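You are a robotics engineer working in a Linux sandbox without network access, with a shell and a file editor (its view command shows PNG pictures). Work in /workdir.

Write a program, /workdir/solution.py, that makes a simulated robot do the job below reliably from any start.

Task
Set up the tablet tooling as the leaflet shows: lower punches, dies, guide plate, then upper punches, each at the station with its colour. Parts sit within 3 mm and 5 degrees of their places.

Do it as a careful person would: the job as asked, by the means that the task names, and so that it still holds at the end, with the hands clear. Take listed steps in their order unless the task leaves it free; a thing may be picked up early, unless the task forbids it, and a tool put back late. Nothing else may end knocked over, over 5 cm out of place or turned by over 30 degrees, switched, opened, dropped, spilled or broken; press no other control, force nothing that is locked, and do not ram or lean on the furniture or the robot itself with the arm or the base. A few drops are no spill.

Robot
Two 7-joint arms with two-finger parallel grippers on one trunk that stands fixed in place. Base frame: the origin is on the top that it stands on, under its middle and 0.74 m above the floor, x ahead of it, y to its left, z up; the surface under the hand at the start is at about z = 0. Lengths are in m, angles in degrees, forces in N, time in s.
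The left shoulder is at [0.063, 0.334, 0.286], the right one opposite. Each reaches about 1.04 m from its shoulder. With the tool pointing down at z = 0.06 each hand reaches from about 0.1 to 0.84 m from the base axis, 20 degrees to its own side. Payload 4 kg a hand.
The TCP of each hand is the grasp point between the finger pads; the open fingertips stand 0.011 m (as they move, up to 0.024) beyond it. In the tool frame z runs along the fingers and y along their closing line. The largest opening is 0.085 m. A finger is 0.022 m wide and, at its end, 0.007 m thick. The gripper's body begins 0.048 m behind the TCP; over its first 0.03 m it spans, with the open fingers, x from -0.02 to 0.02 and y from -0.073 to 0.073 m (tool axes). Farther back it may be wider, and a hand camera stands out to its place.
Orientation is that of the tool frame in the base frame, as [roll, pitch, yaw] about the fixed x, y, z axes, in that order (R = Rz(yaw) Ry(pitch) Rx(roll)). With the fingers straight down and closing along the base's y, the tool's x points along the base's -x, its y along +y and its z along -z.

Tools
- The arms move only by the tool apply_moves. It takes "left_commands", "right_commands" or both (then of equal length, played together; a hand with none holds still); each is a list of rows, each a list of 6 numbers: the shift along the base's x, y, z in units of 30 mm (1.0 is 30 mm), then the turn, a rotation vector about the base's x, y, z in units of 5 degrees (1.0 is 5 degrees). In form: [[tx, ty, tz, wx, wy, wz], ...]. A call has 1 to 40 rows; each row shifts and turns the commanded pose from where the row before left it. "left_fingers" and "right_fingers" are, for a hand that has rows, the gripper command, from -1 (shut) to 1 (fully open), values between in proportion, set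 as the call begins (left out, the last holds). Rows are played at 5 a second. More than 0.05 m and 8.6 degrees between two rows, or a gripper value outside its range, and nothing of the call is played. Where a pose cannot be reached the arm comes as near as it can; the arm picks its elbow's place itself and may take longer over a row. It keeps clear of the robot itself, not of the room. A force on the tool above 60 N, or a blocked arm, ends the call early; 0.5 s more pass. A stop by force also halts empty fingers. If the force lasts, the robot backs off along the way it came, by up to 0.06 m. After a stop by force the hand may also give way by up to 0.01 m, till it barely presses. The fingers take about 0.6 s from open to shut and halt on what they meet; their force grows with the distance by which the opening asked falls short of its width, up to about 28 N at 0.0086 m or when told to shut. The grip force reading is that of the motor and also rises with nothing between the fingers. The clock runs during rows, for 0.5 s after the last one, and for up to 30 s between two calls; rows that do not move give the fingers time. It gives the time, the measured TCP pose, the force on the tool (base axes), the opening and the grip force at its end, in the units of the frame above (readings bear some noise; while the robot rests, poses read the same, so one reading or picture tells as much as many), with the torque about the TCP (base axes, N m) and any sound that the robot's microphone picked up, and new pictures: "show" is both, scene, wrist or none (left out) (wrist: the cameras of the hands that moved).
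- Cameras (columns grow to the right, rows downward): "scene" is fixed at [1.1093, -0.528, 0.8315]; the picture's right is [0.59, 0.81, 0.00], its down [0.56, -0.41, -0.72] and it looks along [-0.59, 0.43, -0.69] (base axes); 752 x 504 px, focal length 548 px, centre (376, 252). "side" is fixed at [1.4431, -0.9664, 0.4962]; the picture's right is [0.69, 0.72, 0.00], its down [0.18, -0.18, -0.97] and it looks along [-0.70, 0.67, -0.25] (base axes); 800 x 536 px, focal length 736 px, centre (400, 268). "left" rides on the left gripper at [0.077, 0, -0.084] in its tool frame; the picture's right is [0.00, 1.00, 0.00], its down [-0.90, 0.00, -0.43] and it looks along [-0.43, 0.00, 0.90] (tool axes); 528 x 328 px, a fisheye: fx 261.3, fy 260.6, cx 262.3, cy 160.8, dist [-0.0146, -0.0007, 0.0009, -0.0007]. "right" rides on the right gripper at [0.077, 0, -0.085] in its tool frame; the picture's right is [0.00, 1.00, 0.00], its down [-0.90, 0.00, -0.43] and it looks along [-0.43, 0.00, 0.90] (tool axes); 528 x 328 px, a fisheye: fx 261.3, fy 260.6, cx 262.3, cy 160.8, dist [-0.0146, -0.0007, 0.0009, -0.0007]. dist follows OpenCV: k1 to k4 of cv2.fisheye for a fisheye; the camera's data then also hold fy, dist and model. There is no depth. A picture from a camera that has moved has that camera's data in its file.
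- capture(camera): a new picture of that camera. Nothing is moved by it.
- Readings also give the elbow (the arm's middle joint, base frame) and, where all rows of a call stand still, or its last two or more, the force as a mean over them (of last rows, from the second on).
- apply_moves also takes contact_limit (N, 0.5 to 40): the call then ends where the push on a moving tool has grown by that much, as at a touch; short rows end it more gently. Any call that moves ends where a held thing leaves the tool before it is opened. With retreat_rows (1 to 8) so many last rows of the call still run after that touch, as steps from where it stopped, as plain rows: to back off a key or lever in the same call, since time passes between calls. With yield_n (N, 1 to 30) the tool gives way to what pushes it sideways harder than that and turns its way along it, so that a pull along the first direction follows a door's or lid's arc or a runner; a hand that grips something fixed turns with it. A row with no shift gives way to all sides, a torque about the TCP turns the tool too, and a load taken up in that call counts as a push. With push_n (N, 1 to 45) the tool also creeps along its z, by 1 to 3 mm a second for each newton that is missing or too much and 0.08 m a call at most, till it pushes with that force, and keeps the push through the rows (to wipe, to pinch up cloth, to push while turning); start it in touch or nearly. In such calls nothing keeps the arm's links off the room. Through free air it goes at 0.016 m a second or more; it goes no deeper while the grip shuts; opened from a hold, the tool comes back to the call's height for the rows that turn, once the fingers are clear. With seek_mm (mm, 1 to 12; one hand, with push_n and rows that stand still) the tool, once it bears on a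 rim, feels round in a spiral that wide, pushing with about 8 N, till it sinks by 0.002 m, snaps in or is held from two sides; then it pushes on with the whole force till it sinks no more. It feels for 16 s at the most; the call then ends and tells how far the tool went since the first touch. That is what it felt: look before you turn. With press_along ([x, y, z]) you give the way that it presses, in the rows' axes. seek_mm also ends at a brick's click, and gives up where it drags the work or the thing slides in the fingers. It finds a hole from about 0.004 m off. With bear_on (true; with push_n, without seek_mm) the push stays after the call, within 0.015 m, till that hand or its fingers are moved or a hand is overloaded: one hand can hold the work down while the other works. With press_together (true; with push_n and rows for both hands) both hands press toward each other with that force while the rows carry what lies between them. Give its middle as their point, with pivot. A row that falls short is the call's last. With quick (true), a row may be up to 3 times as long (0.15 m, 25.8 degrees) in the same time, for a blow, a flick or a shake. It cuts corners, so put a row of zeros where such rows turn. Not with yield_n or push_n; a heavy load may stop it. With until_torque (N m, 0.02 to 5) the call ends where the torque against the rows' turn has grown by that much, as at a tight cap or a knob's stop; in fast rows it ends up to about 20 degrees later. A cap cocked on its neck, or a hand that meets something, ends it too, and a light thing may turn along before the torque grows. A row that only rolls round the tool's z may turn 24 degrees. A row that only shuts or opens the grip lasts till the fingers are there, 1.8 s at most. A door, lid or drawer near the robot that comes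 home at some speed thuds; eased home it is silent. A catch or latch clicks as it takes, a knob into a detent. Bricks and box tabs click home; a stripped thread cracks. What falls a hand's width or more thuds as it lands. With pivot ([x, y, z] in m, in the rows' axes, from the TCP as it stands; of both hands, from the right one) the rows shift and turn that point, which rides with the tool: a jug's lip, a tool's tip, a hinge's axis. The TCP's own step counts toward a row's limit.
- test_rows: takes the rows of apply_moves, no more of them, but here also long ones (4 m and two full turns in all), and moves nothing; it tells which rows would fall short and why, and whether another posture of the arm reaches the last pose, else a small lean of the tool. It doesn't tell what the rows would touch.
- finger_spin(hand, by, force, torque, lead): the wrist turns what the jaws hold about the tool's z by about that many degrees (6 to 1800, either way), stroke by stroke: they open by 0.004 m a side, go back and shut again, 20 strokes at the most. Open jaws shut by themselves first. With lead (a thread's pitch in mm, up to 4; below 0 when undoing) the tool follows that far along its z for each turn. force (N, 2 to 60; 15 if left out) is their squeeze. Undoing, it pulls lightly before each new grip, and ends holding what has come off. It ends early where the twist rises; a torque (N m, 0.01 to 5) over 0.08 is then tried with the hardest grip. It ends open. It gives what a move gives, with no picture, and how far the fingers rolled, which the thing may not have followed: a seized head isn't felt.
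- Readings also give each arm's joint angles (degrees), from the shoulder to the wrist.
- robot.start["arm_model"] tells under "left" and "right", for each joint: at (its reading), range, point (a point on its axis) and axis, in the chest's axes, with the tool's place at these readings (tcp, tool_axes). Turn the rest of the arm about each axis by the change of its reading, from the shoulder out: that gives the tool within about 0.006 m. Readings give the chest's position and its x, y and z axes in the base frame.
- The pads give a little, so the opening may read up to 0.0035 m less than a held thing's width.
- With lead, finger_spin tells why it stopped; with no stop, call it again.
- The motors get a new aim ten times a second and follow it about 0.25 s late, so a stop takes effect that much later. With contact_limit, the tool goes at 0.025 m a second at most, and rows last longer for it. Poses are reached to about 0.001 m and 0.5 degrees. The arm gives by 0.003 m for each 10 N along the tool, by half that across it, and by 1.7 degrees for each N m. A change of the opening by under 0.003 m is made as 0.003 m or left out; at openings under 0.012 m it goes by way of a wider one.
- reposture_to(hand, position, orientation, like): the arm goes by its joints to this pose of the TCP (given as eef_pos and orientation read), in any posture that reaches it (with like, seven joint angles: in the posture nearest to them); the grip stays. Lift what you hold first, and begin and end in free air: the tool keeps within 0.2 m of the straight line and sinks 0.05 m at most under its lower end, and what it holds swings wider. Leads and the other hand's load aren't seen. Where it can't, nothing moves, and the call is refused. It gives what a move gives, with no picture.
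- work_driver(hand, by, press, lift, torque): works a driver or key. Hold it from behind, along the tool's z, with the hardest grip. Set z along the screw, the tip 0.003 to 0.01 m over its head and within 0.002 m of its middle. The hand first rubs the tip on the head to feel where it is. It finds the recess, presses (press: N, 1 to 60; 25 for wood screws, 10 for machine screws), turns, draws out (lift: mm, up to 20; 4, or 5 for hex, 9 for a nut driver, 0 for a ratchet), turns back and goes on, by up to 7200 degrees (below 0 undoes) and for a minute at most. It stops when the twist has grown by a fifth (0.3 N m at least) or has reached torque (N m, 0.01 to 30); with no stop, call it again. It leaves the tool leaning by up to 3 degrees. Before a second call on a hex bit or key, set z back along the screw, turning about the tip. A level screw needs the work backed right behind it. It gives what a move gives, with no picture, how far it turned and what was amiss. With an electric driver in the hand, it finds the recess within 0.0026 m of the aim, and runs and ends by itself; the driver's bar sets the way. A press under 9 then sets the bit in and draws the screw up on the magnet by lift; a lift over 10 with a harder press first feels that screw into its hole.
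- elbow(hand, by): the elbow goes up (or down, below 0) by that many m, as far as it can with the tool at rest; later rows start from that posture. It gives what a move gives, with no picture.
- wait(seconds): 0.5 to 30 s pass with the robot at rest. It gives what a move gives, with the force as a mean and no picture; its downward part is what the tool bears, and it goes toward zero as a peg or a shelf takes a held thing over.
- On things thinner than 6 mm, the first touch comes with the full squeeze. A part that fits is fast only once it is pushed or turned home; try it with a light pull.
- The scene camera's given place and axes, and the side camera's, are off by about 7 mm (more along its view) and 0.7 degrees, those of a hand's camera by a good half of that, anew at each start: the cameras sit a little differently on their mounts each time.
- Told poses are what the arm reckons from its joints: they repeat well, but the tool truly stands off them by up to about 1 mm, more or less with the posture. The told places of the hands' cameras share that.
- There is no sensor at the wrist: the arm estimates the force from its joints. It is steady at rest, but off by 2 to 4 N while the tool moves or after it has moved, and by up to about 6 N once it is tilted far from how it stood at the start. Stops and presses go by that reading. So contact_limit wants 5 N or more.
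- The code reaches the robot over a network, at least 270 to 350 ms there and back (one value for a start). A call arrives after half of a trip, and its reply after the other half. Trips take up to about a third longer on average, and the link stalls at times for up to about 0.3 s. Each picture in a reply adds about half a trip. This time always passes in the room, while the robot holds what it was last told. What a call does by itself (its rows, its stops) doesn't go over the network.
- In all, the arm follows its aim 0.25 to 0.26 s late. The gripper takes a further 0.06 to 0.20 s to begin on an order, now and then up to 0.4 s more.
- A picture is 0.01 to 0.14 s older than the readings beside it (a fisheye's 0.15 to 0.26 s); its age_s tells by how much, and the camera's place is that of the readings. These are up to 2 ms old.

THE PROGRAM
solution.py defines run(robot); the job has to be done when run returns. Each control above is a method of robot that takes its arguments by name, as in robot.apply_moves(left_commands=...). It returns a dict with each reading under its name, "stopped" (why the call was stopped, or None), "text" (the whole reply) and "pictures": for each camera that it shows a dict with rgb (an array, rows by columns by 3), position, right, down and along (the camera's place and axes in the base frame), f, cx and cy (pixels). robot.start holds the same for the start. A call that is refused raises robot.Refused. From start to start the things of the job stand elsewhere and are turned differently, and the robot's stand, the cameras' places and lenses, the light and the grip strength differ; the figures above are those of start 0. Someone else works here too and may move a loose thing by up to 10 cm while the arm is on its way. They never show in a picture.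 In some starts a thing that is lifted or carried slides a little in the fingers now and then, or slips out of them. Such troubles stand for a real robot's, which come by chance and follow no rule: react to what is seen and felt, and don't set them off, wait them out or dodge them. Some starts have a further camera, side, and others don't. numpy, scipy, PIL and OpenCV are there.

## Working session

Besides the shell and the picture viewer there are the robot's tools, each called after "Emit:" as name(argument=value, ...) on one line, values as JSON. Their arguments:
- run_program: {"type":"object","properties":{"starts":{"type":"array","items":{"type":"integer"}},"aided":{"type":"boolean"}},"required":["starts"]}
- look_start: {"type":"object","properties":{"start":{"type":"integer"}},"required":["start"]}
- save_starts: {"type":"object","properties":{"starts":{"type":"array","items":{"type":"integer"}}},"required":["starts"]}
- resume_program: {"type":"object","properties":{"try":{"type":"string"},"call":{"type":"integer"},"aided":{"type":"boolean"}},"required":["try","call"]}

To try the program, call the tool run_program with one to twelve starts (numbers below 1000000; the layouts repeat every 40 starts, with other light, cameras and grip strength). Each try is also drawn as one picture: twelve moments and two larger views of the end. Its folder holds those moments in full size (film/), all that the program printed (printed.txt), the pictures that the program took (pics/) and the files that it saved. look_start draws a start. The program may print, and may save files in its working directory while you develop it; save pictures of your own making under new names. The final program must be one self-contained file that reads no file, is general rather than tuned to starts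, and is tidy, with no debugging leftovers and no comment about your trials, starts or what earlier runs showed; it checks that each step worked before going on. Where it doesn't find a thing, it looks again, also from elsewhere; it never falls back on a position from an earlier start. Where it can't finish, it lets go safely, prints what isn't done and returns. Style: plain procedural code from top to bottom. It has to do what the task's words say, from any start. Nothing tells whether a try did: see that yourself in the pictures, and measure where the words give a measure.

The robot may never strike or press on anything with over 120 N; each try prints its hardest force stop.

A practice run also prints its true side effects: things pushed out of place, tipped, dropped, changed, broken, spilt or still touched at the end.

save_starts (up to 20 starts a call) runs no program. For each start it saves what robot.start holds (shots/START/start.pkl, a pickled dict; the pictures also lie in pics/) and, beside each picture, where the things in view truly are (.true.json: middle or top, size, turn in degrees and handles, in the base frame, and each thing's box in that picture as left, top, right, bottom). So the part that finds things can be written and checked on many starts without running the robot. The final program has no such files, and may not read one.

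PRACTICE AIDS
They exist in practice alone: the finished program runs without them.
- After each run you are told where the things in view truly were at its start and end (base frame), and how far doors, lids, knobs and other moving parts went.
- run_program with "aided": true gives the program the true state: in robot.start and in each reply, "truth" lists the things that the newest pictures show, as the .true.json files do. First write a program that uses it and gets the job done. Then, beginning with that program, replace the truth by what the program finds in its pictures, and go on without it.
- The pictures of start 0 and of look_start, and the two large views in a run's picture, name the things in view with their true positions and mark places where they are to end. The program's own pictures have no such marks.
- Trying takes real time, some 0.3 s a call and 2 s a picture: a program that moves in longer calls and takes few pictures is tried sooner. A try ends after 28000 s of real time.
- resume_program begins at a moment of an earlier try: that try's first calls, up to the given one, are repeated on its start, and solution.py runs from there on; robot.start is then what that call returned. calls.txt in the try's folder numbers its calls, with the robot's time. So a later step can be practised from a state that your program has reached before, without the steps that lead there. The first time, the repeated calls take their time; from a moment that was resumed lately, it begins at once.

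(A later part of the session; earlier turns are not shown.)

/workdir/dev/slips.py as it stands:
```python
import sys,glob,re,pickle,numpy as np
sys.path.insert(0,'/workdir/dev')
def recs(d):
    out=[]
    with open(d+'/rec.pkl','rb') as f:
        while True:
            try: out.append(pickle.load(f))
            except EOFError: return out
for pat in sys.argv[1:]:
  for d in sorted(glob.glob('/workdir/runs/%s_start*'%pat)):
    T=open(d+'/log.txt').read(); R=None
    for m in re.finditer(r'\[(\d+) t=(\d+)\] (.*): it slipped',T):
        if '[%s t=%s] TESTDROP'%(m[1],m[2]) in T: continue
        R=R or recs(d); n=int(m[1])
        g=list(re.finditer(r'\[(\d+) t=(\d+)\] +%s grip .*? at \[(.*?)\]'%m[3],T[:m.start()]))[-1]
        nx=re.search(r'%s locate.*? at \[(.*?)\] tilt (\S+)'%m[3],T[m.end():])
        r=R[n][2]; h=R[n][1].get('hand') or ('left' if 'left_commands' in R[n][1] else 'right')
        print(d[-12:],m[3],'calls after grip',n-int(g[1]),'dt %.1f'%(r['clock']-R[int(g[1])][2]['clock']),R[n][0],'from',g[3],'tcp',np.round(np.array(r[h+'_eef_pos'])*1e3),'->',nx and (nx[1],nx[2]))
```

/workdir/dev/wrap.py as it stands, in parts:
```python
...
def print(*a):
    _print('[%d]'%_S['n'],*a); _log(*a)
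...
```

Emit:
run_program(starts=[162,169,180,183,185,186,188,191,194,195,198,199])

```text
start 162: the program ran to its end; ended at 1048 s after 439 calls; force stops 0; side effects: none; picture: runs/015_start162/film.png
truly, at the start (base frame, m): red lower punch middle [0.572, -0.106, 0.044], turned 121.0 degrees; red die middle [0.525, -0.053, 0.02], turned 90.0 degrees; red upper punch middle [0.482, 0.557, 0.018], turned -178.0 degrees; yellow lower punch middle [0.698, -0.031, 0.044], turned 177.0 degrees; yellow die middle [0.525, -0.169, 0.02], turned 90.0 degrees; yellow upper punch middle [0.525, 0.4, 0.057], turned 90.0 degrees; green lower punch middle [0.707, -0.153, 0.044], turned -141.0 degrees; green die middle [0.489, 0.014, 0.02], turned 90.0 degrees; green upper punch middle [0.515, 0.31, 0.057], turned 132.0 degrees; blue lower punch middle [0.585, -0.051, 0.044], turned -37.0 degrees; blue die middle [0.499, -0.122, 0.02], turned 7.0 degrees; blue upper punch middle [0.525, 0.455, 0.057], turned 90.0 degrees; punch guide plate middle [0.734, 0.416, 0.027], turned 31.0 degrees; tooling leaflet middle [0.242, 0.205, 0.133], turned 91.0 degrees; tooling head middle [0.565, 0.175, 0.074], turned 90.0 degrees; tooling kit board middle [0.585, 0.175, 0.028], turned 90.0 degrees
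truly, at the end (base frame, m): red lower punch middle [0.592, 0.148, 0.056], turned 25.0 degrees; red die middle [0.592, 0.148, 0.086], turned 37.0 degrees; red upper punch middle [0.593, 0.149, 0.138], turned 65.0 degrees; yellow lower punch middle [0.592, 0.202, 0.056], turned 106.0 degrees; yellow die middle [0.592, 0.202, 0.086], turned 18.0 degrees; yellow upper punch middle [0.592, 0.202, 0.138], turned 101.0 degrees; green lower punch middle [0.538, 0.202, 0.056], turned -168.0 degrees; green die middle [0.538, 0.202, 0.086], turned 0.0 degrees; green upper punch middle [0.538, 0.202, 0.138], turned 74.0 degrees; blue lower punch middle [0.538, 0.148, 0.056], turned -35.0 degrees; blue die middle [0.539, 0.148, 0.086], turned 73.0 degrees; blue upper punch middle [0.538, 0.148, 0.138], turned 85.0 degrees; punch guide plate middle [0.565, 0.175, 0.146], turned 0.0 degrees
[149] green die: it slipped out of the fingers
[363] red upper punch: it slipped out of the fingers
[385] red upper punch: it slipped out of the fingers
[439] The tooling is set up.
[439] real 1437 cpu 102

start 169: the program ran to its end; ended at 946 s after 410 calls; force stops 0; side effects: none; picture: runs/015_start169/film.png
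truly, at the start (base frame, m): red lower punch middle [0.679, -0.253, 0.044], turned -155.0 degrees; red die middle [0.525, -0.153, 0.02], turned 90.0 degrees; red upper punch middle [0.602, 0.422, 0.02], turned 94.0 degrees; yellow lower punch middle [0.67, -0.085, 0.044], turned -179.0 degrees; yellow die middle [0.637, -0.355, 0.011], turned -158.0 degrees; yellow upper punch middle [0.525, 0.3, 0.057], turned 90.0 degrees; green lower punch middle [0.762, -0.277, 0.009], turned -90.0 degrees; green die middle [0.576, -0.134, 0.02], turned 174.0 degrees; green upper punch middle [0.486, 0.252, 0.057], turned 43.0 degrees; blue lower punch middle [0.769, -0.156, 0.009], turned -91.0 degrees; blue die middle [0.563, -0.206, 0.02], turned 154.0 degrees; blue upper punch middle [0.584, 0.363, 0.057], turned -135.0 degrees; punch guide plate middle [0.683, 0.286, 0.028], turned 86.0 degrees; tooling leaflet middle [0.254, 0.008, 0.133], turned 71.0 degrees; tooling head middle [0.565, 0.075, 0.074], turned 90.0 degrees; tooling kit board middle [0.585, 0.075, 0.028], turned 90.0 degrees
truly, at the end (base frame, m): red lower punch middle [0.592, 0.048, 0.056], turned -49.0 degrees; red die middle [0.592, 0.048, 0.086], turned 65.0 degrees; red upper punch middle [0.593, 0.048, 0.138], turned -28.0 degrees; yellow lower punch middle [0.592, 0.102, 0.056], turned 108.0 degrees; yellow die middle [0.592, 0.102, 0.086], turned -60.0 degrees; yellow upper punch middle [0.592, 0.102, 0.139], turned 163.0 degrees; green lower punch middle [0.538, 0.102, 0.056], turned -47.0 degrees; green die middle [0.538, 0.102, 0.086], turned -115.0 degrees; green upper punch middle [0.538, 0.102, 0.138], turned 25.0 degrees; blue lower punch middle [0.538, 0.048, 0.056], turned -43.0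 degrees; blue die middle [0.538, 0.048, 0.086], turned 172.0 degrees; blue upper punch middle [0.538, 0.048, 0.138], turned -72.0 degrees; punch guide plate middle [0.565, 0.075, 0.146], turned 91.0 degrees
[410] The tooling is set up.
[410] real 1360 cpu 96

start 180: the program ran to its end; ended at 916 s after 401 calls; force stops 0; side effects: none; picture: runs/015_start180/film.png
truly, at the start (base frame, m): red lower punch middle [0.645, -0.225, 0.044], turned 90.0 degrees; red die middle [0.602, -0.119, 0.02], turned 156.0 degrees; red upper punch middle [0.582, 0.472, 0.017], turned 53.0 degrees; yellow lower punch middle [0.683, -0.088, 0.044], turned 140.0 degrees; yellow die middle [0.491, -0.272, 0.02], turned 138.0 degrees; yellow upper punch middle [0.48, 0.278, 0.057], turned 149.0 degrees; green lower punch middle [0.689, -0.248, 0.044], turned 118.0 degrees; green die middle [0.493, -0.076, 0.02], turned -167.0 degrees; green upper punch middle [0.525, 0.245, 0.057], turned 90.0 degrees; blue lower punch middle [0.761, -0.146, 0.009], turned 93.0 degrees; blue die middle [0.525, -0.211, 0.02], turned 90.0 degrees; blue upper punch middle [0.589, 0.393, 0.057], turned -2.0 degrees; punch guide plate middle [0.695, 0.251, 0.028], turned 20.0 degrees; tooling head middle [0.565, 0.075, 0.074], turned 90.0 degrees; tooling leaflet middle [0.279, -0.029, 0.133], turned 83.0 degrees; tooling kit board middle [0.585, 0.075, 0.028], turned 90.0 degrees
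truly, at the end (base frame, m): red lower punch middle [0.592, 0.049, 0.056], turned -169.0 degrees; red die middle [0.592, 0.048, 0.086], turned 112.0 degrees; red upper punch middle [0.592, 0.048, 0.138], turned 78.0 degrees; yellow lower punch middle [0.592, 0.102, 0.056], turned 63.0 degrees; yellow die middle [0.592, 0.102, 0.086], turned 170.0 degrees; yellow upper punch middle [0.592, 0.102, 0.138], turned -141.0 degrees; green lower punch middle [0.538, 0.102, 0.056], turned 76.0 degrees; green die middle [0.538, 0.102, 0.086], turned 150.0 degrees; green upper punch middle [0.538, 0.102, 0.138], turned 88.0 degrees; blue lower punch middle [0.538, 0.048, 0.056], turned -77.0 degrees; blue die middle [0.538, 0.048, 0.086], turned 151.0 degrees; blue upper punch middle [0.538, 0.048, 0.138], turned 56.0 degrees; punch guide plate middle [0.565, 0.075, 0.146], turned 1.0 degrees
[260] guide plate: it has moved
[401] The tooling is set up.
[401] real 1285 cpu 97

start 183: the program ran to its end; ended at 1052 s after 452 calls; force stops 0; side effects: none; picture: runs/015_start183/film.png
truly, at the start (base frame, m): red lower punch middle [0.761, -0.263, 0.009], turned -97.0 degrees; red die middle [0.525, -0.203, 0.02], turned 90.0 degrees; red upper punch middle [0.489, 0.388, 0.018], turned 166.0 degrees; yellow lower punch middle [0.572, -0.14, 0.044], turned 51.0 degrees; yellow die middle [0.523, -0.339, 0.02], turned 57.0 degrees; yellow upper punch middle [0.557, 0.292, 0.057], turned -5.0 degrees; green lower punch middle [0.761, -0.326, 0.009], turned 78.0 degrees; green die middle [0.507, -0.153, 0.02], turned -37.0 degrees; green upper punch middle [0.496, 0.153, 0.057], turned 163.0 degrees; blue lower punch middle [0.678, -0.173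, 0.044], turned -24.0 degrees; blue die middle [0.525, -0.261, 0.02], turned 90.0 degrees; blue upper punch middle [0.481, 0.321, 0.057], turned -36.0 degrees; punch guide plate middle [0.703, 0.239, 0.028], turned -116.0 degrees; tooling leaflet middle [0.313, 0.137, 0.133], turned 86.0 degrees; tooling head middle [0.565, 0.025, 0.074], turned 90.0 degrees
truly, at the end (base frame, m): red lower punch middle [0.592, -0.002, 0.056], turned 40.0 degrees; red die middle [0.592, -0.002, 0.086], turned -22.0 degrees; red upper punch middle [0.592, -0.002, 0.138], turned 141.0 degrees; yellow lower punch middle [0.592, 0.052, 0.056], turned -14.0 degrees; yellow die middle [0.592, 0.052, 0.086], turned 68.0 degrees; yellow upper punch middle [0.593, 0.052, 0.138], turned 28.0 degrees; green lower punch middle [0.538, 0.052, 0.056], turned 174.0 degrees; green die middle [0.538, 0.052, 0.086], turned 8.0 degrees; green upper punch middle [0.538, 0.052, 0.138], turned 164.0 degrees; blue lower punch middle [0.538, -0.001, 0.056], turned 13.0 degrees; blue die middle [0.538, -0.002, 0.086], turned 155.0 degrees; blue upper punch middle [0.539, -0.002, 0.138], turned 30.0 degrees; punch guide plate middle [0.565, 0.025, 0.146], turned -91.0 degrees
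[232] green die: it has moved
[452] The tooling is set up.
[452] real 1491 cpu 120

start 185: the program ran to its end; ended at 839 s after 386 calls; force stops 0; side effects: none; picture: runs/015_start185/film.png
truly, at the start (base frame, m): red lower punch middle [0.601, -0.265, 0.044], turned -58.0 degrees; red die middle [0.415, -0.186, 0.02], turned 131.0 degrees; red upper punch middle [0.498, 0.406, 0.018], turned -16.0 degrees; yellow lower punch middle [0.609, -0.116, 0.044], turned 64.0 degrees; yellow die middle [0.499, -0.314, 0.02], turned 95.0 degrees; yellow upper punch middle [0.382, 0.241, 0.057], turned -141.0 degrees; green lower punch middle [0.65, -0.379, 0.009], turned -137.0 degrees; green die middle [0.46, -0.133, 0.02], turned 90.0 degrees; green upper punch middle [0.498, 0.19, 0.057], turned -86.0 degrees; blue lower punch middle [0.586, -0.204, 0.044], turned -168.0 degrees; blue die middle [0.461, -0.25, 0.02], turned -76.0 degrees; blue upper punch middle [0.494, 0.34, 0.057], turned -75.0 degrees; punch guide plate middle [0.605, 0.195, 0.028], turned -166.0 degrees; tooling head middle [0.465, 0.025, 0.074], turned 90.0 degrees; tooling kit board middle [0.485, 0.025, 0.028], turned 90.0 degrees; tooling leaflet middle [0.196, 0.0, 0.133], turned 94.0 degrees
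truly, at the end (base frame, m): red lower punch middle [0.492, -0.001, 0.056], turned 61.0 degrees; red die middle [0.492, -0.001, 0.086], turned 82.0 degrees; red upper punch middle [0.493, -0.001, 0.138], turned -26.0 degrees; yellow lower punch middle [0.492, 0.052, 0.056], turned 28.0 degrees; yellow die middle [0.492, 0.052, 0.086], turned 150.0 degrees; yellow upper punch middle [0.491, 0.053, 0.139], turned -137.0 degrees; green lower punch middle [0.438, 0.052, 0.056], turned -83.0 degrees; green die middle [0.438, 0.052, 0.086], turned 60.0 degrees; green upper punch middle [0.438, 0.052, 0.138], turned -101.0 degrees; blue lower punch middle [0.438, -0.002, 0.056], turned -87.0 degrees; blue die middle [0.438, -0.002, 0.086], turned -65.0 degrees; blue upper punch middle [0.439, -0.002, 0.139], turned -27.0 degrees; punch guide plate middle [0.465, 0.025, 0.146], turned -178.0 degrees
[386] The tooling is set up.
[386] real 1259 cpu 100

start 186: the program ran to its end; ended at 869 s after 380 calls; force stops 0; side effects: none; picture: runs/015_start186/film.png
truly, at the start (base frame, m): red lower punch middle [0.717, -0.116, 0.044], turned 33.0 degrees; red die middle [0.585, -0.079, 0.02], turned 9.0 degrees; red upper punch middle [0.611, 0.483, 0.02], turned -93.0 degrees; yellow lower punch middle [0.634, 0.026, 0.044], turned -158.0 degrees; yellow die middle [0.492, -0.2, 0.02], turned 69.0 degrees; yellow upper punch middle [0.593, 0.399, 0.057], turned 25.0 degrees; green lower punch middle [0.711, -0.196, 0.044], turned 13.0 degrees; green die middle [0.57, 0.007, 0.02], turned -77.0 degrees; green upper punch middle [0.598, 0.323, 0.057], turned 76.0 degrees; blue lower punch middle [0.612, -0.02, 0.044], turned 150.0 degrees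; blue die middle [0.482, -0.098, 0.02], turned -121.0 degrees; blue upper punch middle [0.525, 0.455, 0.057], turned 90.0 degrees; punch guide plate middle [0.704, 0.322, 0.028], turned -2.0 degrees; tooling leaflet middle [0.281, 0.107, 0.133], turned 81.0 degrees; tooling head middle [0.565, 0.175, 0.074], turned 90.0 degrees
truly, at the end (base frame, m): red lower punch middle [0.592, 0.148, 0.056], turned 106.0 degrees; red die middle [0.592, 0.148, 0.086], turned -61.0 degrees; red upper punch middle [0.592, 0.149, 0.138], turned -79.0 degrees; yellow lower punch middle [0.592, 0.202, 0.056], turned -6.0 degrees; yellow die middle [0.592, 0.202, 0.086], turned -1.0 degrees; yellow upper punch middle [0.591, 0.203, 0.138], turned 28.0 degrees; green lower punch middle [0.538, 0.202, 0.056], turned 8.0 degrees; green die middle [0.539, 0.202, 0.086], turned -108.0 degrees; green upper punch middle [0.538, 0.202, 0.138], turned 50.0 degrees; blue lower punch middle [0.539, 0.148, 0.056], turned -124.0 degrees; blue die middle [0.538, 0.148, 0.086], turned -70.0 degrees; blue upper punch middle [0.538, 0.148, 0.139], turned 112.0 degrees; punch guide plate middle [0.565, 0.175, 0.146], turned 1.0 degrees
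[146] green die: it slipped out of the fingers
[380] The tooling is set up.
[380] real 1255 cpu 95

start 188: the program ran to its end; ended at 869 s after 384 calls; force stops 0; side effects: none; picture: runs/015_start188/film.png
truly, at the start (base frame, m): red lower punch middle [0.699, -0.322, 0.044], turned 132.0 degrees; red die middle [0.492, -0.26, 0.02], turned -174.0 degrees; red upper punch middle [0.563, 0.389, 0.013], turned -35.0 degrees; yellow lower punch middle [0.614, -0.191, 0.044], turned 74.0 degrees; yellow die middle [0.546, -0.401, 0.02], turned 46.0 degrees; yellow upper punch middle [0.525, 0.2, 0.057], turned 90.0 degrees; green lower punch middle [0.687, -0.384, 0.044], turned 86.0 degrees; green die middle [0.542, -0.165, 0.02], turned -146.0 degrees; green upper punch middle [0.564, 0.174, 0.057], turned 92.0 degrees; blue lower punch middle [0.702, -0.236, 0.044], turned -1.0 degrees; blue die middle [0.577, -0.295, 0.02], turned 23.0 degrees; blue upper punch middle [0.486, 0.267, 0.057], turned -138.0 degrees; punch guide plate middle [0.689, 0.234, 0.028], turned -103.0 degrees; tooling head middle [0.565, -0.025, 0.074], turned 90.0 degrees; tooling leaflet middle [0.238, 0.038, 0.133], turned 76.0 degrees; tooling kit board middle [0.585, -0.025, 0.028], turned 90.0 degrees
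truly, at the end (base frame, m): red lower punch middle [0.592, -0.052, 0.056], turned -114.0 degrees; red die middle [0.592, -0.052, 0.086], turned 157.0 degrees; red upper punch middle [0.592, -0.052, 0.138], turned -142.0 degrees; yellow lower punch middle [0.592, 0.002, 0.056], turned -170.0 degrees; yellow die middle [0.592, 0.002, 0.086], turned 132.0 degrees; yellow upper punch middle [0.592, 0.002, 0.138], turned 140.0 degrees; green lower punch middle [0.538, 0.002, 0.056], turned 63.0 degrees; green die middle [0.538, 0.002, 0.086], turned 148.0 degrees; green upper punch middle [0.538, 0.002, 0.138], turned 94.0 degrees; blue lower punch middle [0.538, -0.052, 0.056], turned 20.0 degrees; blue die middle [0.538, -0.052, 0.086], turned 95.0 degrees; blue upper punch middle [0.538, -0.052, 0.138], turned -139.0 degrees; punch guide plate middle [0.565, -0.025, 0.146], turned -90.0 degrees
[216] blue die: it slipped out of the fingers
[384] The tooling is set up.
[384] real 1240 cpu 87

start 191: the program ran to its end; ended at 823 s after 367 calls; force stops 0; side effects: none; picture: runs/015_start191/film.png
truly, at the start (base frame, m): red lower punch middle [0.645, -0.275, 0.044], turned 90.0 degrees; red die middle [0.575, -0.189, 0.02], turned 4.0 degrees; red upper punch middle [0.501, 0.394, 0.057], turned 131.0 degrees; yellow lower punch middle [0.62, -0.113, 0.044], turned -163.0 degrees; yellow die middle [0.499, -0.335, 0.02], turned 69.0 degrees; yellow upper punch middle [0.486, 0.303, 0.057], turned -154.0 degrees; green lower punch middle [0.711, -0.301, 0.044], turned 40.0 degrees; green die middle [0.488, -0.123, 0.02], turned -49.0 degrees; green upper punch middle [0.525, 0.195, 0.057], turned 90.0 degrees; blue lower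 punch middle [0.771, -0.203, 0.009], turned 91.0 degrees; blue die middle [0.579, -0.262, 0.02], turned 156.0 degrees; blue upper punch middle [0.576, 0.372, 0.057], turned 165.0 degrees; punch guide plate middle [0.678, 0.211, 0.028], turned -148.0 degrees; tooling leaflet middle [0.244, 0.0, 0.133], turned 107.0 degrees; tooling head middle [0.565, 0.025, 0.074], turned 90.0 degrees
truly, at the end (base frame, m): red lower punch middle [0.592, -0.002, 0.056], turned -160.0 degrees; red die middle [0.592, -0.002, 0.086], turned -13.0 degrees; red upper punch middle [0.592, -0.002, 0.138], turned 105.0 degrees; yellow lower punch middle [0.592, 0.052, 0.056], turned 109.0 degrees; yellow die middle [0.592, 0.052, 0.086], turned 96.0 degrees; yellow upper punch middle [0.592, 0.053, 0.138], turned -144.0 degrees; green lower punch middle [0.538, 0.052, 0.056], turned 3.0 degrees; green die middle [0.539, 0.052, 0.086], turned -75.0 degrees; green upper punch middle [0.539, 0.052, 0.138], turned 88.0 degrees; blue lower punch middle [0.538, -0.002, 0.056], turned -160.0 degrees; blue die middle [0.538, -0.001, 0.086], turned -125.0 degrees; blue upper punch middle [0.539, -0.001, 0.138], turned -159.0 degrees; punch guide plate middle [0.565, 0.025, 0.146], turned -180.0 degrees
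[367] The tooling is set up.
[367] real 1224 cpu 81

start 194: the program ran to its end; ended at 860 s after 392 calls; force stops 0; side effects: none; picture: runs/015_start194/film.png
truly, at the start (base frame, m): red lower punch middle [0.611, -0.321, 0.044], turned -23.0 degrees; red die middle [0.525, -0.253, 0.02], turned 90.0 degrees; red upper punch middle [0.487, 0.319, 0.019], turned 171.0 degrees; yellow lower punch middle [0.57, -0.173, 0.044], turned 33.0 degrees; yellow die middle [0.522, -0.459, 0.011], turned 167.0 degrees; yellow upper punch middle [0.482, 0.189, 0.057], turned -107.0 degrees; green lower punch middle [0.707, -0.374, 0.044], turned -178.0 degrees; green die middle [0.505, -0.205, 0.02], turned -175.0 degrees; green upper punch middle [0.505, 0.107, 0.057], turned 37.0 degrees; blue lower punch middle [0.711, -0.264, 0.044], turned -161.0 degrees; blue die middle [0.538, -0.357, 0.02], turned -135.0 degrees; blue upper punch middle [0.493, 0.269, 0.057], turned -69.0 degrees; punch guide plate middle [0.647, 0.224, 0.028], turned 165.0 degrees; tooling head middle [0.565, -0.025, 0.074], turned 90.0 degrees; tooling leaflet middle [0.242, -0.039, 0.133], turned 81.0 degrees; tooling kit board middle [0.585, -0.025, 0.028], turned 90.0 degrees
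truly, at the end (base frame, m): red lower punch middle [0.592, -0.051, 0.056], turned 103.0 degrees; red die middle [0.592, -0.052, 0.086], turned 81.0 degrees; red upper punch middle [0.593, -0.052, 0.138], turned -9.0 degrees; yellow lower punch middle [0.592, 0.002, 0.056], turned 146.0 degrees; yellow die middle [0.592, 0.002, 0.086], turned -90.0 degrees; yellow upper punch middle [0.592, 0.002, 0.138], turned -104.0 degrees; green lower punch middle [0.538, 0.002, 0.056], turned 153.0 degrees; green die middle [0.538, 0.002, 0.086], turned 155.0 degrees; green upper punch middle [0.538, 0.002, 0.138], turned 4.0 degrees; blue lower punch middle [0.538, -0.052, 0.056], turned -147.0 degrees; blue die middle [0.538, -0.052, 0.086], turned -51.0 degrees; blue upper punch middle [0.538, -0.052, 0.138], turned -67.0 degrees; punch guide plate middle [0.565, -0.025, 0.146], turned -179.0 degrees
[392] The tooling is set up.
[392] real 1292 cpu 104

start 195: the program ran to its end; ended at 795 s after 359 calls; force stops 0; side effects: none; picture: runs/015_start195/film.png
truly, at the start (base frame, m): red lower punch middle [0.672, -0.118, 0.044], turned 75.0 degrees; red die middle [0.47, -0.077, 0.02], turned 150.0 degrees; red upper punch middle [0.546, 0.46, 0.02], turned -129.0 degrees; yellow lower punch middle [0.628, -0.016, 0.044], turned 65.0 degrees; yellow die middle [0.516, -0.202, 0.02], turned -80.0 degrees; yellow upper punch middle [0.475, 0.4, 0.057], turned 90.0 degrees; green lower punch middle [0.619, -0.257, 0.035], turned -74.0 degrees; green die middle [0.544, -0.037, 0.02], turned -91.0 degrees; green upper punch middle [0.448, 0.293, 0.057], turned 177.0 degrees; blue lower punch middle [0.637, -0.058, 0.044], turned 29.0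 degrees; blue die middle [0.492, -0.135, 0.02], turned -25.0 degrees; blue upper punch middle [0.431, 0.419, 0.057], turned 59.0 degrees; punch guide plate middle [0.659, 0.393, 0.028], turned 161.0 degrees; tooling leaflet middle [0.25, 0.308, 0.133], turned 93.0 degrees; tooling head middle [0.515, 0.175, 0.074], turned 90.0 degrees; tooling kit board middle [0.535, 0.175, 0.028], turned 90.0 degrees
truly, at the end (base frame, m): red lower punch middle [0.542, 0.148, 0.056], turned 171.0 degrees; red die middle [0.542, 0.148, 0.086], turned -147.0 degrees; red upper punch middle [0.542, 0.148, 0.138], turned 81.0 degrees; yellow lower punch middle [0.542, 0.202, 0.056], turned -133.0 degrees; yellow die middle [0.542, 0.202, 0.086], turned -160.0 degrees; yellow upper punch middle [0.542, 0.202, 0.138], turned 107.0 degrees; green lower punch middle [0.488, 0.202, 0.056], turned -104.0 degrees; green die middle [0.488, 0.202, 0.086], turned -120.0 degrees; green upper punch middle [0.489, 0.202, 0.138], turned 125.0 degrees; blue lower punch middle [0.488, 0.148, 0.056], turned -13.0 degrees; blue die middle [0.488, 0.148, 0.086], turned 25.0 degrees; blue upper punch middle [0.489, 0.148, 0.138], turned 113.0 degrees; punch guide plate middle [0.515, 0.175, 0.146], turned 90.0 degrees; tooling leaflet middle [0.25, 0.308, 0.133], turned 93.0 degrees
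[359] The tooling is set up.
[359] real 1148 cpu 77

start 198: the program ran to its end; ended at 770 s after 356 calls; force stops 0; side effects: none; picture: runs/015_start198/film.png
truly, at the start (base frame, m): red lower punch middle [0.679, -0.247, 0.044], turned 163.0 degrees; red die middle [0.525, -0.153, 0.02], turned 90.0 degrees; red upper punch middle [0.493, 0.406, 0.057], turned 132.0 degrees; yellow lower punch middle [0.67, -0.08, 0.044], turned 111.0 degrees; yellow die middle [0.509, -0.298, 0.02], turned 126.0 degrees; yellow upper punch middle [0.525, 0.3, 0.057], turned 90.0 degrees; green lower punch middle [0.715, -0.272, 0.044], turned 80.0 degrees; green die middle [0.508, -0.051, 0.02], turned 126.0 degrees; green upper punch middle [0.51, 0.208, 0.057], turned 74.0 degrees; blue lower punch middle [0.599, -0.122, 0.044], turned 25.0 degrees; blue die middle [0.562, -0.221, 0.02], turned 3.0 degrees; blue upper punch middle [0.557, 0.384, 0.057], turned -94.0 degrees; punch guide plate middle [0.626, 0.268, 0.028], turned -69.0 degrees; tooling leaflet middle [0.258, -0.02, 0.133], turned 99.0 degrees; tooling head middle [0.565, 0.075, 0.074], turned 90.0 degrees; tooling kit board middle [0.585, 0.075, 0.028], turned 90.0 degrees
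truly, at the end (base frame, m): red lower punch middle [0.592, 0.049, 0.056], turned -97.0 degrees; red die middle [0.592, 0.048, 0.086], turned 54.0 degrees; red upper punch middle [0.592, 0.048, 0.138], turned 134.0 degrees; yellow lower punch middle [0.592, 0.102, 0.056], turned 39.0 degrees; yellow die middle [0.592, 0.102, 0.086], turned 139.0 degrees; yellow upper punch middle [0.592, 0.102, 0.138], turned 157.0 degrees; green lower punch middle [0.538, 0.102, 0.056], turned 44.0 degrees; green die middle [0.538, 0.102, 0.086], turned 180.0 degrees; green upper punch middle [0.538, 0.102, 0.138], turned 72.0 degrees; blue lower punch middle [0.538, 0.048, 0.056], turned 77.0 degrees; blue die middle [0.538, 0.048, 0.086], turned 73.0 degrees; blue upper punch middle [0.538, 0.048, 0.138], turned -32.0 degrees; punch guide plate middle [0.565, 0.075, 0.146], turned -90.0 degrees
[142] red die: it has moved
[356] The tooling is set up.
[356] real 1115 cpu 76

start 199: the program ran to its end; ended at 792 s after 359 calls; force stops 0; side effects: none; picture: runs/015_start199/film.png
truly, at the start (base frame, m): red lower punch middle [0.757, -0.127, 0.044], turned 135.0 degrees; red die middle [0.621, -0.161, 0.02], turned 135.0 degrees; red upper punch middle [0.223, 0.237, 0.057], turned 135.0 degrees; yellow lower punch middle [0.597, -0.038, 0.044], turned -161.0 degrees; yellow die middle [0.732, -0.251, 0.02], turned 80.0 degrees; yellow upper punch middle [0.301, 0.159, 0.057], turned 135.0 degrees; green lower punch middle [0.792, -0.163, 0.044], turned 135.0 degrees; green die middle [0.572, -0.094, 0.02], turned 165.0 degrees; green upper punch middle [0.368, 0.057, 0.057], turned -103.0 degrees; blue lower punch middle [0.677, -0.128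, 0.044], turned -115.0 degrees; blue die middle [0.696, -0.178, 0.02], turned -7.0 degrees; blue upper punch middle [0.247, 0.153, 0.057], turned 56.0 degrees; punch guide plate middle [0.496, 0.259, 0.027], turned 13.0 degrees; tooling head middle [0.488, 0.028, 0.074], turned 135.0 degrees; tooling leaflet middle [0.262, -0.187, 0.133], turned 129.0 degrees; tooling kit board middle [0.502, 0.042, 0.028], turned 135.0 degrees
truly, at the end (base frame, m): red lower punch middle [0.526, 0.029, 0.056], turned -82.0 degrees; red die middle [0.526, 0.029, 0.086], turned 165.0 degrees; red upper punch middle [0.526, 0.028, 0.138], turned 128.0 degrees; yellow lower punch middle [0.488, 0.066, 0.056], turned -48.0 degrees; yellow die middle [0.488, 0.066, 0.086], turned 102.0 degrees; yellow upper punch middle [0.488, 0.066, 0.138], turned 134.0 degrees; green lower punch middle [0.45, 0.028, 0.056], turned 155.0 degrees; green die middle [0.45, 0.028, 0.086], turned 169.0 degrees; green upper punch middle [0.45, 0.028, 0.138], turned -57.0 degrees; blue lower punch middle [0.488, -0.009, 0.056], turned -34.0 degrees; blue die middle [0.488, -0.009, 0.086], turned 118.0 degrees; blue upper punch middle [0.488, -0.01, 0.138], turned 80.0 degrees; punch guide plate middle [0.488, 0.028, 0.146], turned -45.0 degrees
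[141] green die: it has moved
[359] The tooling is set up.
[359] real 1104 cpu 83
```

View /workdir/runs/015_start162/film.png

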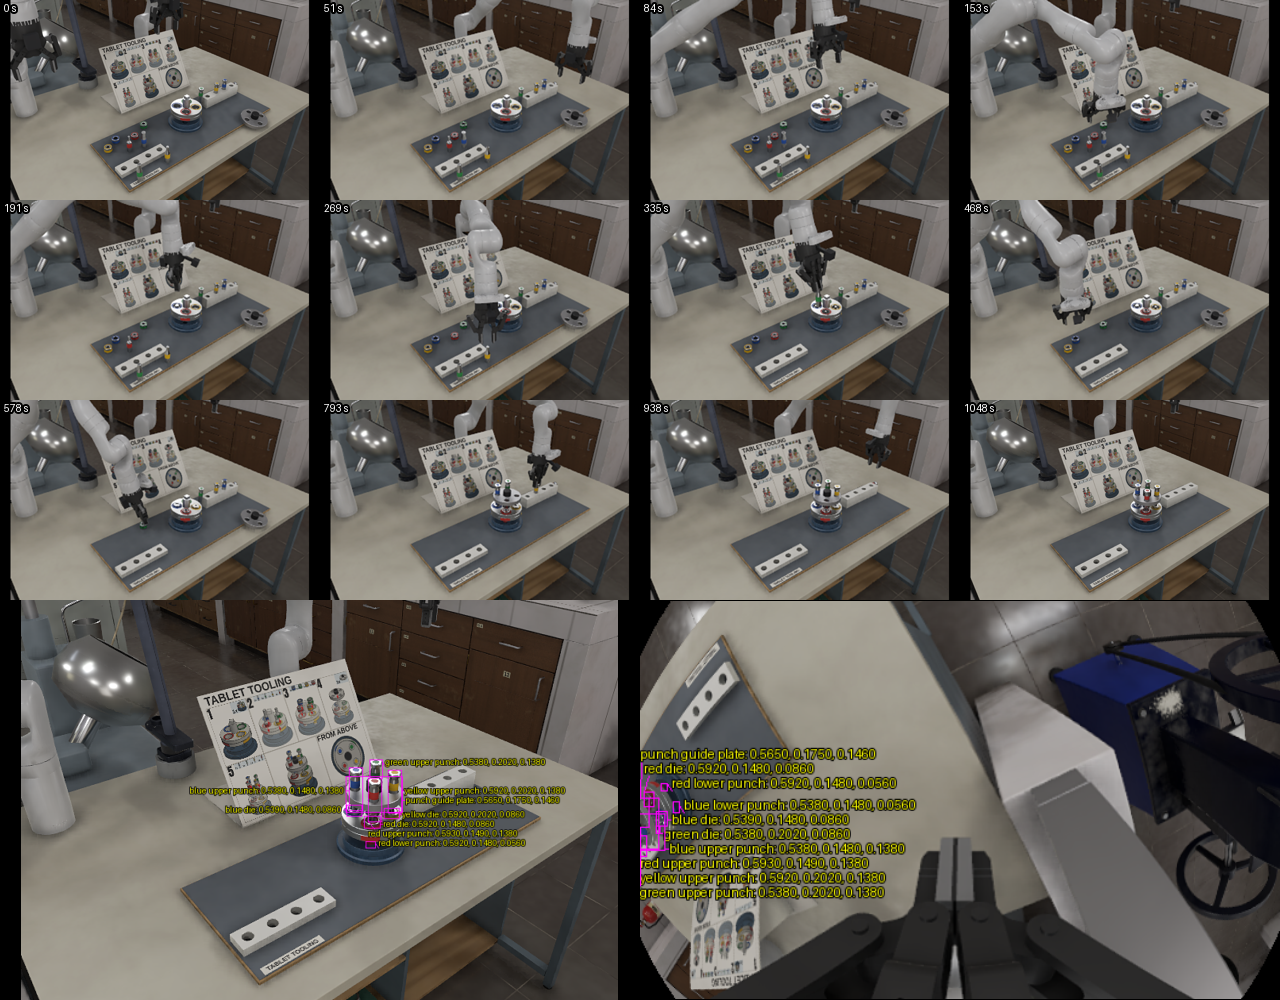

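```bash
cd /workdir; python3 dev/score.py 015 | cut -c1-200 | head -70; python3 dev/slips.py 015 | cut -c1-200; grep -n "guide plate" runs/015_start180/log.txt | cut -c1-170; grep -n "red upper" runs/015_start162/log.txt | cut -c1-170
```

```text
015_start162 | 149 green die: it slipped out of the fingers ; 273 guide plate SLID 2 views m=0.72 at [566.2 174.4 173.9] tilt 0.4 moved [ 0.6 -0.6 0.3]  ; 363 red upper punch: it slipped out of the fi
015_start169 | 104 REFUSED reposture_to it found no way there; nothing moved ; 150 REFUSED reposture_to it found no way there; nothing moved ; 152 REFUSED reposture_to it found no way there; nothing m
015_start180 | 130 REFUSED reposture_to it found no way there; nothing moved ; 132 REFUSED reposture_to it found no way there; nothing moved ; 260 guide plate last look 0.04/0.98 m=0.39 ; 260 guide pl
015_start183 | 105 REFUSED reposture_to it found no way there; nothing moved ; 150 REFUSED reposture_to it found no way there; nothing moved ; 232 green die last look 0.00/0.96 m=0.37 ; 232 green die:
015_start185 | 124 REFUSED reposture_to it found no way there; nothing moved ; 268 guide plate SLID 2 views m=0.68 at [465. 25.8 173.2] tilt 0.7 moved [ 0.6 -0.5 -0.6] 
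015_start186 | 146 green die: it slipped out of the fingers
015_start188 | 216 blue die: it slipped out of the fingers ; 352 red upper punch in hand kept 0.47 m=0.66 ; 355 red upper punch SLID 2 views m=0.68 at [590. 159.8 216.2] tilt 3.7 moved [ 0. -0.4 -1.3]
015_start191 | 130 REFUSED reposture_to it found no way there; nothing moved ; 132 REFUSED reposture_to it found no way there; nothing moved
015_start194 | 151 yellow die lowered, short 7.5 drop 3.7 F [0.6, 0.3, 0.3]  ; 153 yellow die lowered, short 12.4 drop 3.7 F [-0.6, 0.5, 0.1]  ; 324 red upper punch plan shift left 18.2  ; 335 red upp
015_start195 | 
015_start198 | 142 red die last look 0.00/0.96 m=0.34 ; 142 red die: it has moved
015_start199 | 141 green die last look 0.00/0.96 m=0.36 ; 141 green die: it has moved
015_start162 green die calls after grip 2 dt 3.2 apply_moves from 489.   14.   19.8 tcp [489.  15. 155.] -> ('488.3  12.8  20.1', '0.0')
015_start162 red upper punch calls after grip 1 dt 1.5 apply_moves from 481.8 556.4  17.7 tcp [482. 558.  51.] -> ('485.8 555.7  17.5', '96.5')
015_start162 red upper punch calls after grip 2 dt 2.9 apply_moves from 485.4 555.8  18.4 tcp [485. 566. 110.] -> ('481.9 561.4  18.2', '96.8')
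015_start186 green die calls after grip 2 dt 2.9 apply_moves from 569.9   7.2  19.9 tcp [570.   8. 122.] -> ('570.7   7.2  20. ', '0.0')
015_start188 blue die calls after grip 1 dt 1.5 apply_moves from  577.1 -295.    20.1 tcp [ 577. -295.   60.] -> (' 575.3 -294.6   20. ', '0.0')
63:[256 t=611]     guide plate locate 1 m=0.78 at [694.9 251.6  27.8] tilt 0.0 moved [ 0.   0.6 -0.2] 
64:[256 t=611]     guide plate plan seat left 0.7  at [694.9 251.6  27.8] tilt 0.0 moved [0. 0. 0.] 
65:[260 t=618]     guide plate last look 0.04/0.98 m=0.39 at [694.9 251.6  27.8] tilt 0.0 moved [-0.  0. -0.] 
66:[260 t=618] guide plate: it has moved
67:[268 t=633]     guide plate search for ['guide plate']  at [565.2  75.5  19. ] tilt 0.0 moved [0. 0. 0.] 
68:[271 t=639]     guide plate locate 1 m=0.84 at [621.7 307.6  27.7] tilt 0.0 moved [ 0.4  0.7 -0.3] 
69:[271 t=639]     guide plate plan seat left 2.6  at [621.7 307.6  27.7] tilt 0.0 moved [0. 0. 0.] 
70:[275 t=652]     guide plate last look 0.82/0.98 m=0.83 at [621.4 307.4  27.9] tilt 0.0 moved [-0.3 -0.2  0.1] 
71:[278 t=659]     guide plate grip 31.6 of 32.0  at [621.4 307.4  27.9] tilt 0.0 moved [0. 0. 0.] 
72:[283 t=666]     guide plate in hand kept 0.62 m=0.63 at [565.   74.6 172.8] tilt 0.2 moved [-0.  -0.  -0.8] 
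73:[286 t=671]     guide plate lowered, short -1.1 drop 0.0 F [-0.4, -0.5, 1.7]  at [565.5  75.  144.9] tilt 0.2 moved [0. 0. 0.] 
74:[291 t=681]     guide plate felt True -0.5  at [565.2  75.  146. ] tilt 0.0 moved [0. 0. 0.] 
93:[355 t=826]     red upper punch locate 2 m=0.80 at [482.1 556.2  18.3] tilt 97.6 moved [-0.5  0.1  1.1] 
94:[355 t=826]     red upper punch plan pass left 10.6  at [482.1 556.2  18.3] tilt 97.6 moved [0. 0. 0.] 
95:[359 t=838]     red upper punch last look 0.83/0.96 m=0.83 at [481.8 556.4  17.7] tilt 97.1 moved [-0.3  0.2 -0.6] 
96:[362 t=844]     red upper punch grip 18.3 of 19.6  at [481.8 556.4  17.7] tilt 97.1 moved [0. 0. 0.] 
98:[363 t=845] red upper punch: it slipped out of the fingers
99:[372 t=862]     red upper punch search for ['red upper punch']  at [565.2 174.8  47.5] tilt 0.0 moved [0. 0. 0.] 
100:[376 t=872]     red upper punch locate 2 m=0.82 at [485.8 555.7  17.5] tilt 96.5 moved [ 0.3 -0.4 -0.7] 
101:[376 t=872]     red upper punch plan pass left 13.1  at [485.8 555.7  17.5] tilt 96.5 moved [0. 0. 0.] 
102:[380 t=889]     red upper punch last look 0.78/0.94 m=0.81 at [485.4 555.8  18.4] tilt 97.6 moved [-0.5  0.1  0.9] 
103:[383 t=895]     red upper punch grip 18.9 of 19.6  at [485.4 555.8  18.4] tilt 97.6 moved [0. 0. 0.] 
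105:[385 t=898] red upper punch: it slipped out of the fingers
106:[394 t=919]     red upper punch search for ['red upper punch']  at [565.2 174.8  47.5] tilt 0.0 moved [0. 0. 0.] 
107:[398 t=929]     red upper punch locate 2 m=0.79 at [481.9 561.4  18.2] tilt 96.8 moved [ 0.7 -0.1  1.9] 
108:[398 t=929]     red upper punch plan pass left 14.6  at [481.9 561.4  18.2] tilt 96.8 moved [0. 0. 0.] 
109:[402 t=940]     red upper punch last look 0.76/0.94 m=0.79 at [481.8 561.3  18.1] tilt 97.2 moved [-0.  -0.1 -0.1] 
110:[405 t=946]     red upper punch grip 18.9 of 19.6  at [481.8 561.3  18.1] tilt 97.2 moved [0. 0. 0.] 
111:[410 t=963]     red upper punch in hand kept 0.62 m=0.75 at [5.898e+02 4.000e-01 3.161e+02] tilt 0.1 moved [ 0.   0.  -1.2] 
112:[413 t=981]     red upper punch SLID 2 views m=0.75 at [590.4  -1.6 318.3] tilt 0.8 moved [ 0.6 -2.   1. ] 
113:[417 t=992]     red upper punch offered m=0.82 at [589.8  -0.7 317.9] tilt 0.6 moved [-0.6  0.8 -0.2] 
114:[421 t=1005]     red upper punch last look 0.73/0.94 m=0.80 at [590.   -0.7 318. ] tilt 0.5 moved [0.3 0.  0.1] 
115:[424 t=1011]     red upper punch grip 24.9 of 25.0  at [590.1  -0.7 318. ] tilt 0.5 moved [0. 0. 0.] 
116:[429 t=1026]     red upper punch in hand kept 0.78 m=0.78 at [592.2 147.5 253.3] tilt 0.3 moved [-0.   0.   0.1] 
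117:[432 t=1033]     red upper punch lowered, short -0.3 drop 0.0 F [-1.1, -0.4, 2.9]  at [592.4 147.8 138.2] tilt 0.2 moved [0. 0. 0.] 
118:[437 t=1042]     red upper punch felt True -0.5  at [592.  147.9 138.5] tilt 0.0 moved [0. 0. 0.] 
```

```bash
cd /workdir && grep -n "yellow die\|red upper" runs/015_start194/log.txt | cut -c1-170; grep -n "red upper" runs/015_start188/log.txt | cut -c1-170; echo; grep -h "lowered" runs/01[345]_*/log.txt | awk '{for(i=1;i<=NF;i++) if($i=="short" && $(i+1)>4.4) print}' | cut -c1-150; grep -h "felt" runs/01[345]_*/log.txt | awk '{for(i=1;i<=NF;i++) if($i=="felt") print $(i-2),$(i-1),$(i+1),$(i+2)}' | python3 -c "
import sys,collections,numpy as np
d=collections.defaultdict(list)
for l in sys.stdin:
    a=l.split(); d[(a[1] if a[1]!='punch' else a[0],a[2])].append(float(a[3]))
for k,v in d.items(): print(k,len(v),np.percentile(v,[0,5,50,95,100]))"
```

```text
29:[137 t=331]     yellow die locate 1 m=0.76 at [ 522.6 -460.1   11. ] tilt 0.0 moved [ 0.6 -0.2  0. ] 
30:[137 t=331]     yellow die plan seat right 0.5  at [ 522.6 -460.1   11. ] tilt 0.0 moved [0. 0. 0.] 
31:[141 t=341]     yellow die last look 0.80/0.96 m=0.80 at [ 522.2 -460.2   10.8] tilt 0.0 moved [-0.4 -0.1 -0.2] 
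32:[144 t=347]     yellow die grip 29.2 of 30.0  at [ 522.2 -460.2   10.8] tilt 0.0 moved [0. 0. 0.] 
33:[148 t=354]     yellow die in hand kept 0.81 m=0.81 at [593.5   1.4 166.3] tilt 0.3 moved [ 0.  -0.   0.5] 
34:[151 t=360]     yellow die lowered, short 7.5 drop 3.7 F [0.6, 0.3, 0.3]  at [593.7   1.1  97.2] tilt 0.2 moved [0. 0. 0.] 
35:[153 t=363]     yellow die lowered, short 12.4 drop 3.7 F [-0.6, 0.5, 0.1]  at [596.3   2.2 102.1] tilt 0.2 moved [0. 0. 0.] 
36:[155 t=366]     yellow die lowered, short -0.3 drop 3.7 F [-0.6, -2.2, -0.3]  at [593.6   1.1  89.4] tilt 0.2 moved [0. 0. 0.] 
37:[160 t=374]     yellow die felt True -0.2  at [593.5   1.2  86. ] tilt 0.0 moved [0. 0. 0.] 
87:[324 t=683]     red upper punch locate 2 m=0.72 at [488.7 318.8  18.3] tilt 89.7 moved [ 1.8 -0.   0.4] 
88:[324 t=683]     red upper punch plan shift left 18.2  at [488.7 318.8  18.3] tilt 89.7 moved [0. 0. 0.] 
89:[328 t=693]     red upper punch last look 0.75/0.95 m=0.73 at [488.6 318.6  17.8] tilt 90.4 moved [-0.1 -0.2 -0.6] 
90:[331 t=700]     red upper punch grip 24.8 of 25.0  at [488.6 318.6  17.8] tilt 90.4 moved [0. 0. 0.] 
91:[335 t=713]     red upper punch set down  at [647.1  94.6  20.6] tilt 90.0 moved [0. 0. 0.] 
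92:[345 t=733]     red upper punch search for ['red upper punch']  at [566.5 -25.5  47.5] tilt 0.0 moved [0. 0. 0.] 
93:[351 t=751]     red upper punch locate 2 m=0.68 at [647.2  95.   19.3] tilt 86.6 moved [-0.5  0.5  1.5] 
94:[351 t=751]     red upper punch plan pass left 11.1  at [647.2  95.   19.3] tilt 86.6 moved [0. 0. 0.] 
95:[355 t=760]     red upper punch last look 0.68/0.96 m=0.69 at [647.2  95.5  19.7] tilt 86.1 moved [-0.   0.5  0.4] 
96:[358 t=767]     red upper punch grip 18.4 of 19.6  at [647.2  95.5  19.7] tilt 86.1 moved [0. 0. 0.] 
97:[363 t=789]     red upper punch in hand kept 0.75 m=0.77 at [589.6 160.3 217.8] tilt 0.1 moved [0.  0.  0.2] 
98:[368 t=804]     red upper punch offered m=0.73 at [591.  159.2 216.2] tilt 1.5 moved [ 1.3 -0.9 -1.6] 
99:[373 t=816]     red upper punch last look 0.72/0.94 m=0.74 at [590.9 159.1 216.3] tilt 1.5 moved [-0.  -0.1  0.1] 
100:[376 t=822]     red upper punch grip 24.8 of 25.0  at [590.9 159.2 216.3] tilt 1.5 moved [0. 0. 0.] 
101:[382 t=838]     red upper punch in hand kept 0.76 m=0.77 at [593.5 -53.  253.8] tilt 0.2 moved [0.  0.  1.1] 
102:[385 t=846]     red upper punch lowered, short 1.0 drop 0.0 F [-1.5, -1.7, 5.6]  at [594.3 -52.4 139.5] tilt 0.2 moved [0. 0. 0.] 
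103:[390 t=854]     red upper punch felt True -0.2  at [593.3 -52.5 138.5] tilt 0.0 moved [0. 0. 0.] 
92:[340 t=741]     red upper punch locate 2 m=0.78 at [563.6 388.8  12.8] tilt 89.5 moved [0.2 0.1 1.8] 
93:[340 t=741]     red upper punch plan pass left 10.7  at [563.6 388.8  12.8] tilt 89.5 moved [0. 0. 0.] 
94:[344 t=758]     red upper punch last look 0.71/0.94 m=0.76 at [563.5 388.5  12.4] tilt 90.0 moved [-0.1 -0.3 -0.3] 
95:[347 t=764]     red upper punch grip 18.3 of 19.6  at [563.5 388.5  12.4] tilt 90.0 moved [0. 0. 0.] 
96:[352 t=780]     red upper punch in hand kept 0.47 m=0.66 at [590.2 160.6 214.3] tilt 0.2 moved [ 0.   0.  -3.5] 
97:[355 t=799]     red upper punch SLID 2 views m=0.68 at [590.  159.8 216.2] tilt 3.7 moved [ 0.  -0.4 -1.3] 
98:[360 t=812]     red upper punch offered m=0.76 at [590.5 159.4 216.5] tilt 3.5 moved [ 0.4 -0.4  0.3] 
99:[365 t=824]     red upper punch last look 0.75/0.94 m=0.76 at [590.4 159.2 217. ] tilt 3.6 moved [-0.1 -0.2  0.6] 
100:[368 t=830]     red upper punch grip 24.3 of 25.0  at [590.4 159.2 217. ] tilt 3.6 moved [0. 0. 0.] 
101:[374 t=845]     red upper punch in hand kept 0.70 m=0.79 at [591.8 -51.5 249.6] tilt 0.1 moved [-0.  -0.  -3.5] 
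102:[377 t=853]     red upper punch lowered, short -1.4 drop 0.0 F [0.3, -0.6, 0.6]  at [591.8 -51.8 137.1] tilt 0.1 moved [0. 0. 0.] 
103:[382 t=862]     red upper punch felt True -0.8  at [591.7 -51.6 138.5] tilt 0.0 moved [0. 0. 0.] 

[150 t=362]     yellow die lowered, short 7.8 drop 3.5 F [-2.3, 0.0, 0.5]  at [592.2   2.3  97.4] tilt 0.1 moved [0. 0. 0.] ERR [  0.2   0.3 -68.6] ti
[152 t=365]     yellow die lowered, short 12.2 drop 3.5 F [-2.4, -0.8, 1.2]  at [594.9   2.6 101.8] tilt 0.3 moved [0. 0. 0.] ERR [  2.9   0.6 -64.2] 
[245 t=531]     guide plate lowered, short 6.5 drop 0.0 F [-1.3, -0.7, -5.1]  at [565.7  75.  152.5] tilt 0.2 moved [0. 0. 0.] ERR [  0.7   2.  -21.5]
[247 t=534]     guide plate lowered, short 6.5 drop 0.0 F [-3.1, 0.4, -2.8]  at [565.9  74.8 152.5] tilt 0.3 moved [0. 0. 0.] ERR [  0.9   1.8 -21.5] 
[290 t=691]     guide plate lowered, short 7.6 drop 0.0 F [0.3, -1.4, -2.1]  at [487.6  28.4 153.6] tilt 0.0 moved [0. 0. 0.] ERR [ -1.4  -0.6 -20.4] 
[292 t=694]     guide plate lowered, short 8.9 drop 0.0 F [-0.3, -0.6, -0.9]  at [488.1  28.4 154.9] tilt 0.0 moved [0. 0. 0.] ERR [ -0.9  -0.6 -19.1]
[212 t=488]     yellow die lowered, short 8.5 drop 2.0 F [1.6, 0.4, 0.0]  at [541.9 151.9  96.5] tilt 0.2 moved [0. 0. 0.] ERR [ -0.1  -0.1 -68.5] til
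[214 t=491]     yellow die lowered, short 9.9 drop 2.0 F [0.1, -0.4, -0.3]  at [542.8 152.8  97.9] tilt 0.2 moved [0. 0. 0.] ERR [  0.8   0.8 -67.1] t
[291 t=691]     guide plate lowered, short 6.9 drop 0.0 F [-1.0, 0.9, -4.5]  at [565.6  74.7 152.9] tilt 0.1 moved [0. 0. 0.] 
[293 t=694]     guide plate lowered, short 6.9 drop 0.0 F [-0.7, 1.0, -3.3]  at [566.3  74.5 152.9] tilt 0.1 moved [0. 0. 0.] 
[305 t=723]     guide plate lowered, short 6.6 drop 0.0 F [-2.1, 0.9, -3.1]  at [565.8  24.8 152.6] tilt 0.1 moved [0. 0. 0.] 
[307 t=726]     guide plate lowered, short 7.0 drop 0.0 F [0.0, 2.9, -3.6]  at [566.8  24.4 153. ] tilt 0.1 moved [0. 0. 0.] 
[151 t=360]     yellow die lowered, short 7.5 drop 3.7 F [0.6, 0.3, 0.3]  at [593.7   1.1  97.2] tilt 0.2 moved [0. 0. 0.] 
[153 t=363]     yellow die lowered, short 12.4 drop 3.7 F [-0.6, 0.5, 0.1]  at [596.3   2.2 102.1] tilt 0.2 moved [0. 0. 0.] 
('lower', 'True') 144 [-1.7 -1.1 -0.4  0.2  1.5]
('die', 'True') 144 [-1.5   -0.9   -0.4    0.185  1.3  ]
('plate', 'True') 36 [-1.7  -1.45 -0.4   0.15  0.5 ]
('upper', 'True') 144 [-1.7   -1.385 -0.5    0.1    0.6  ]
```

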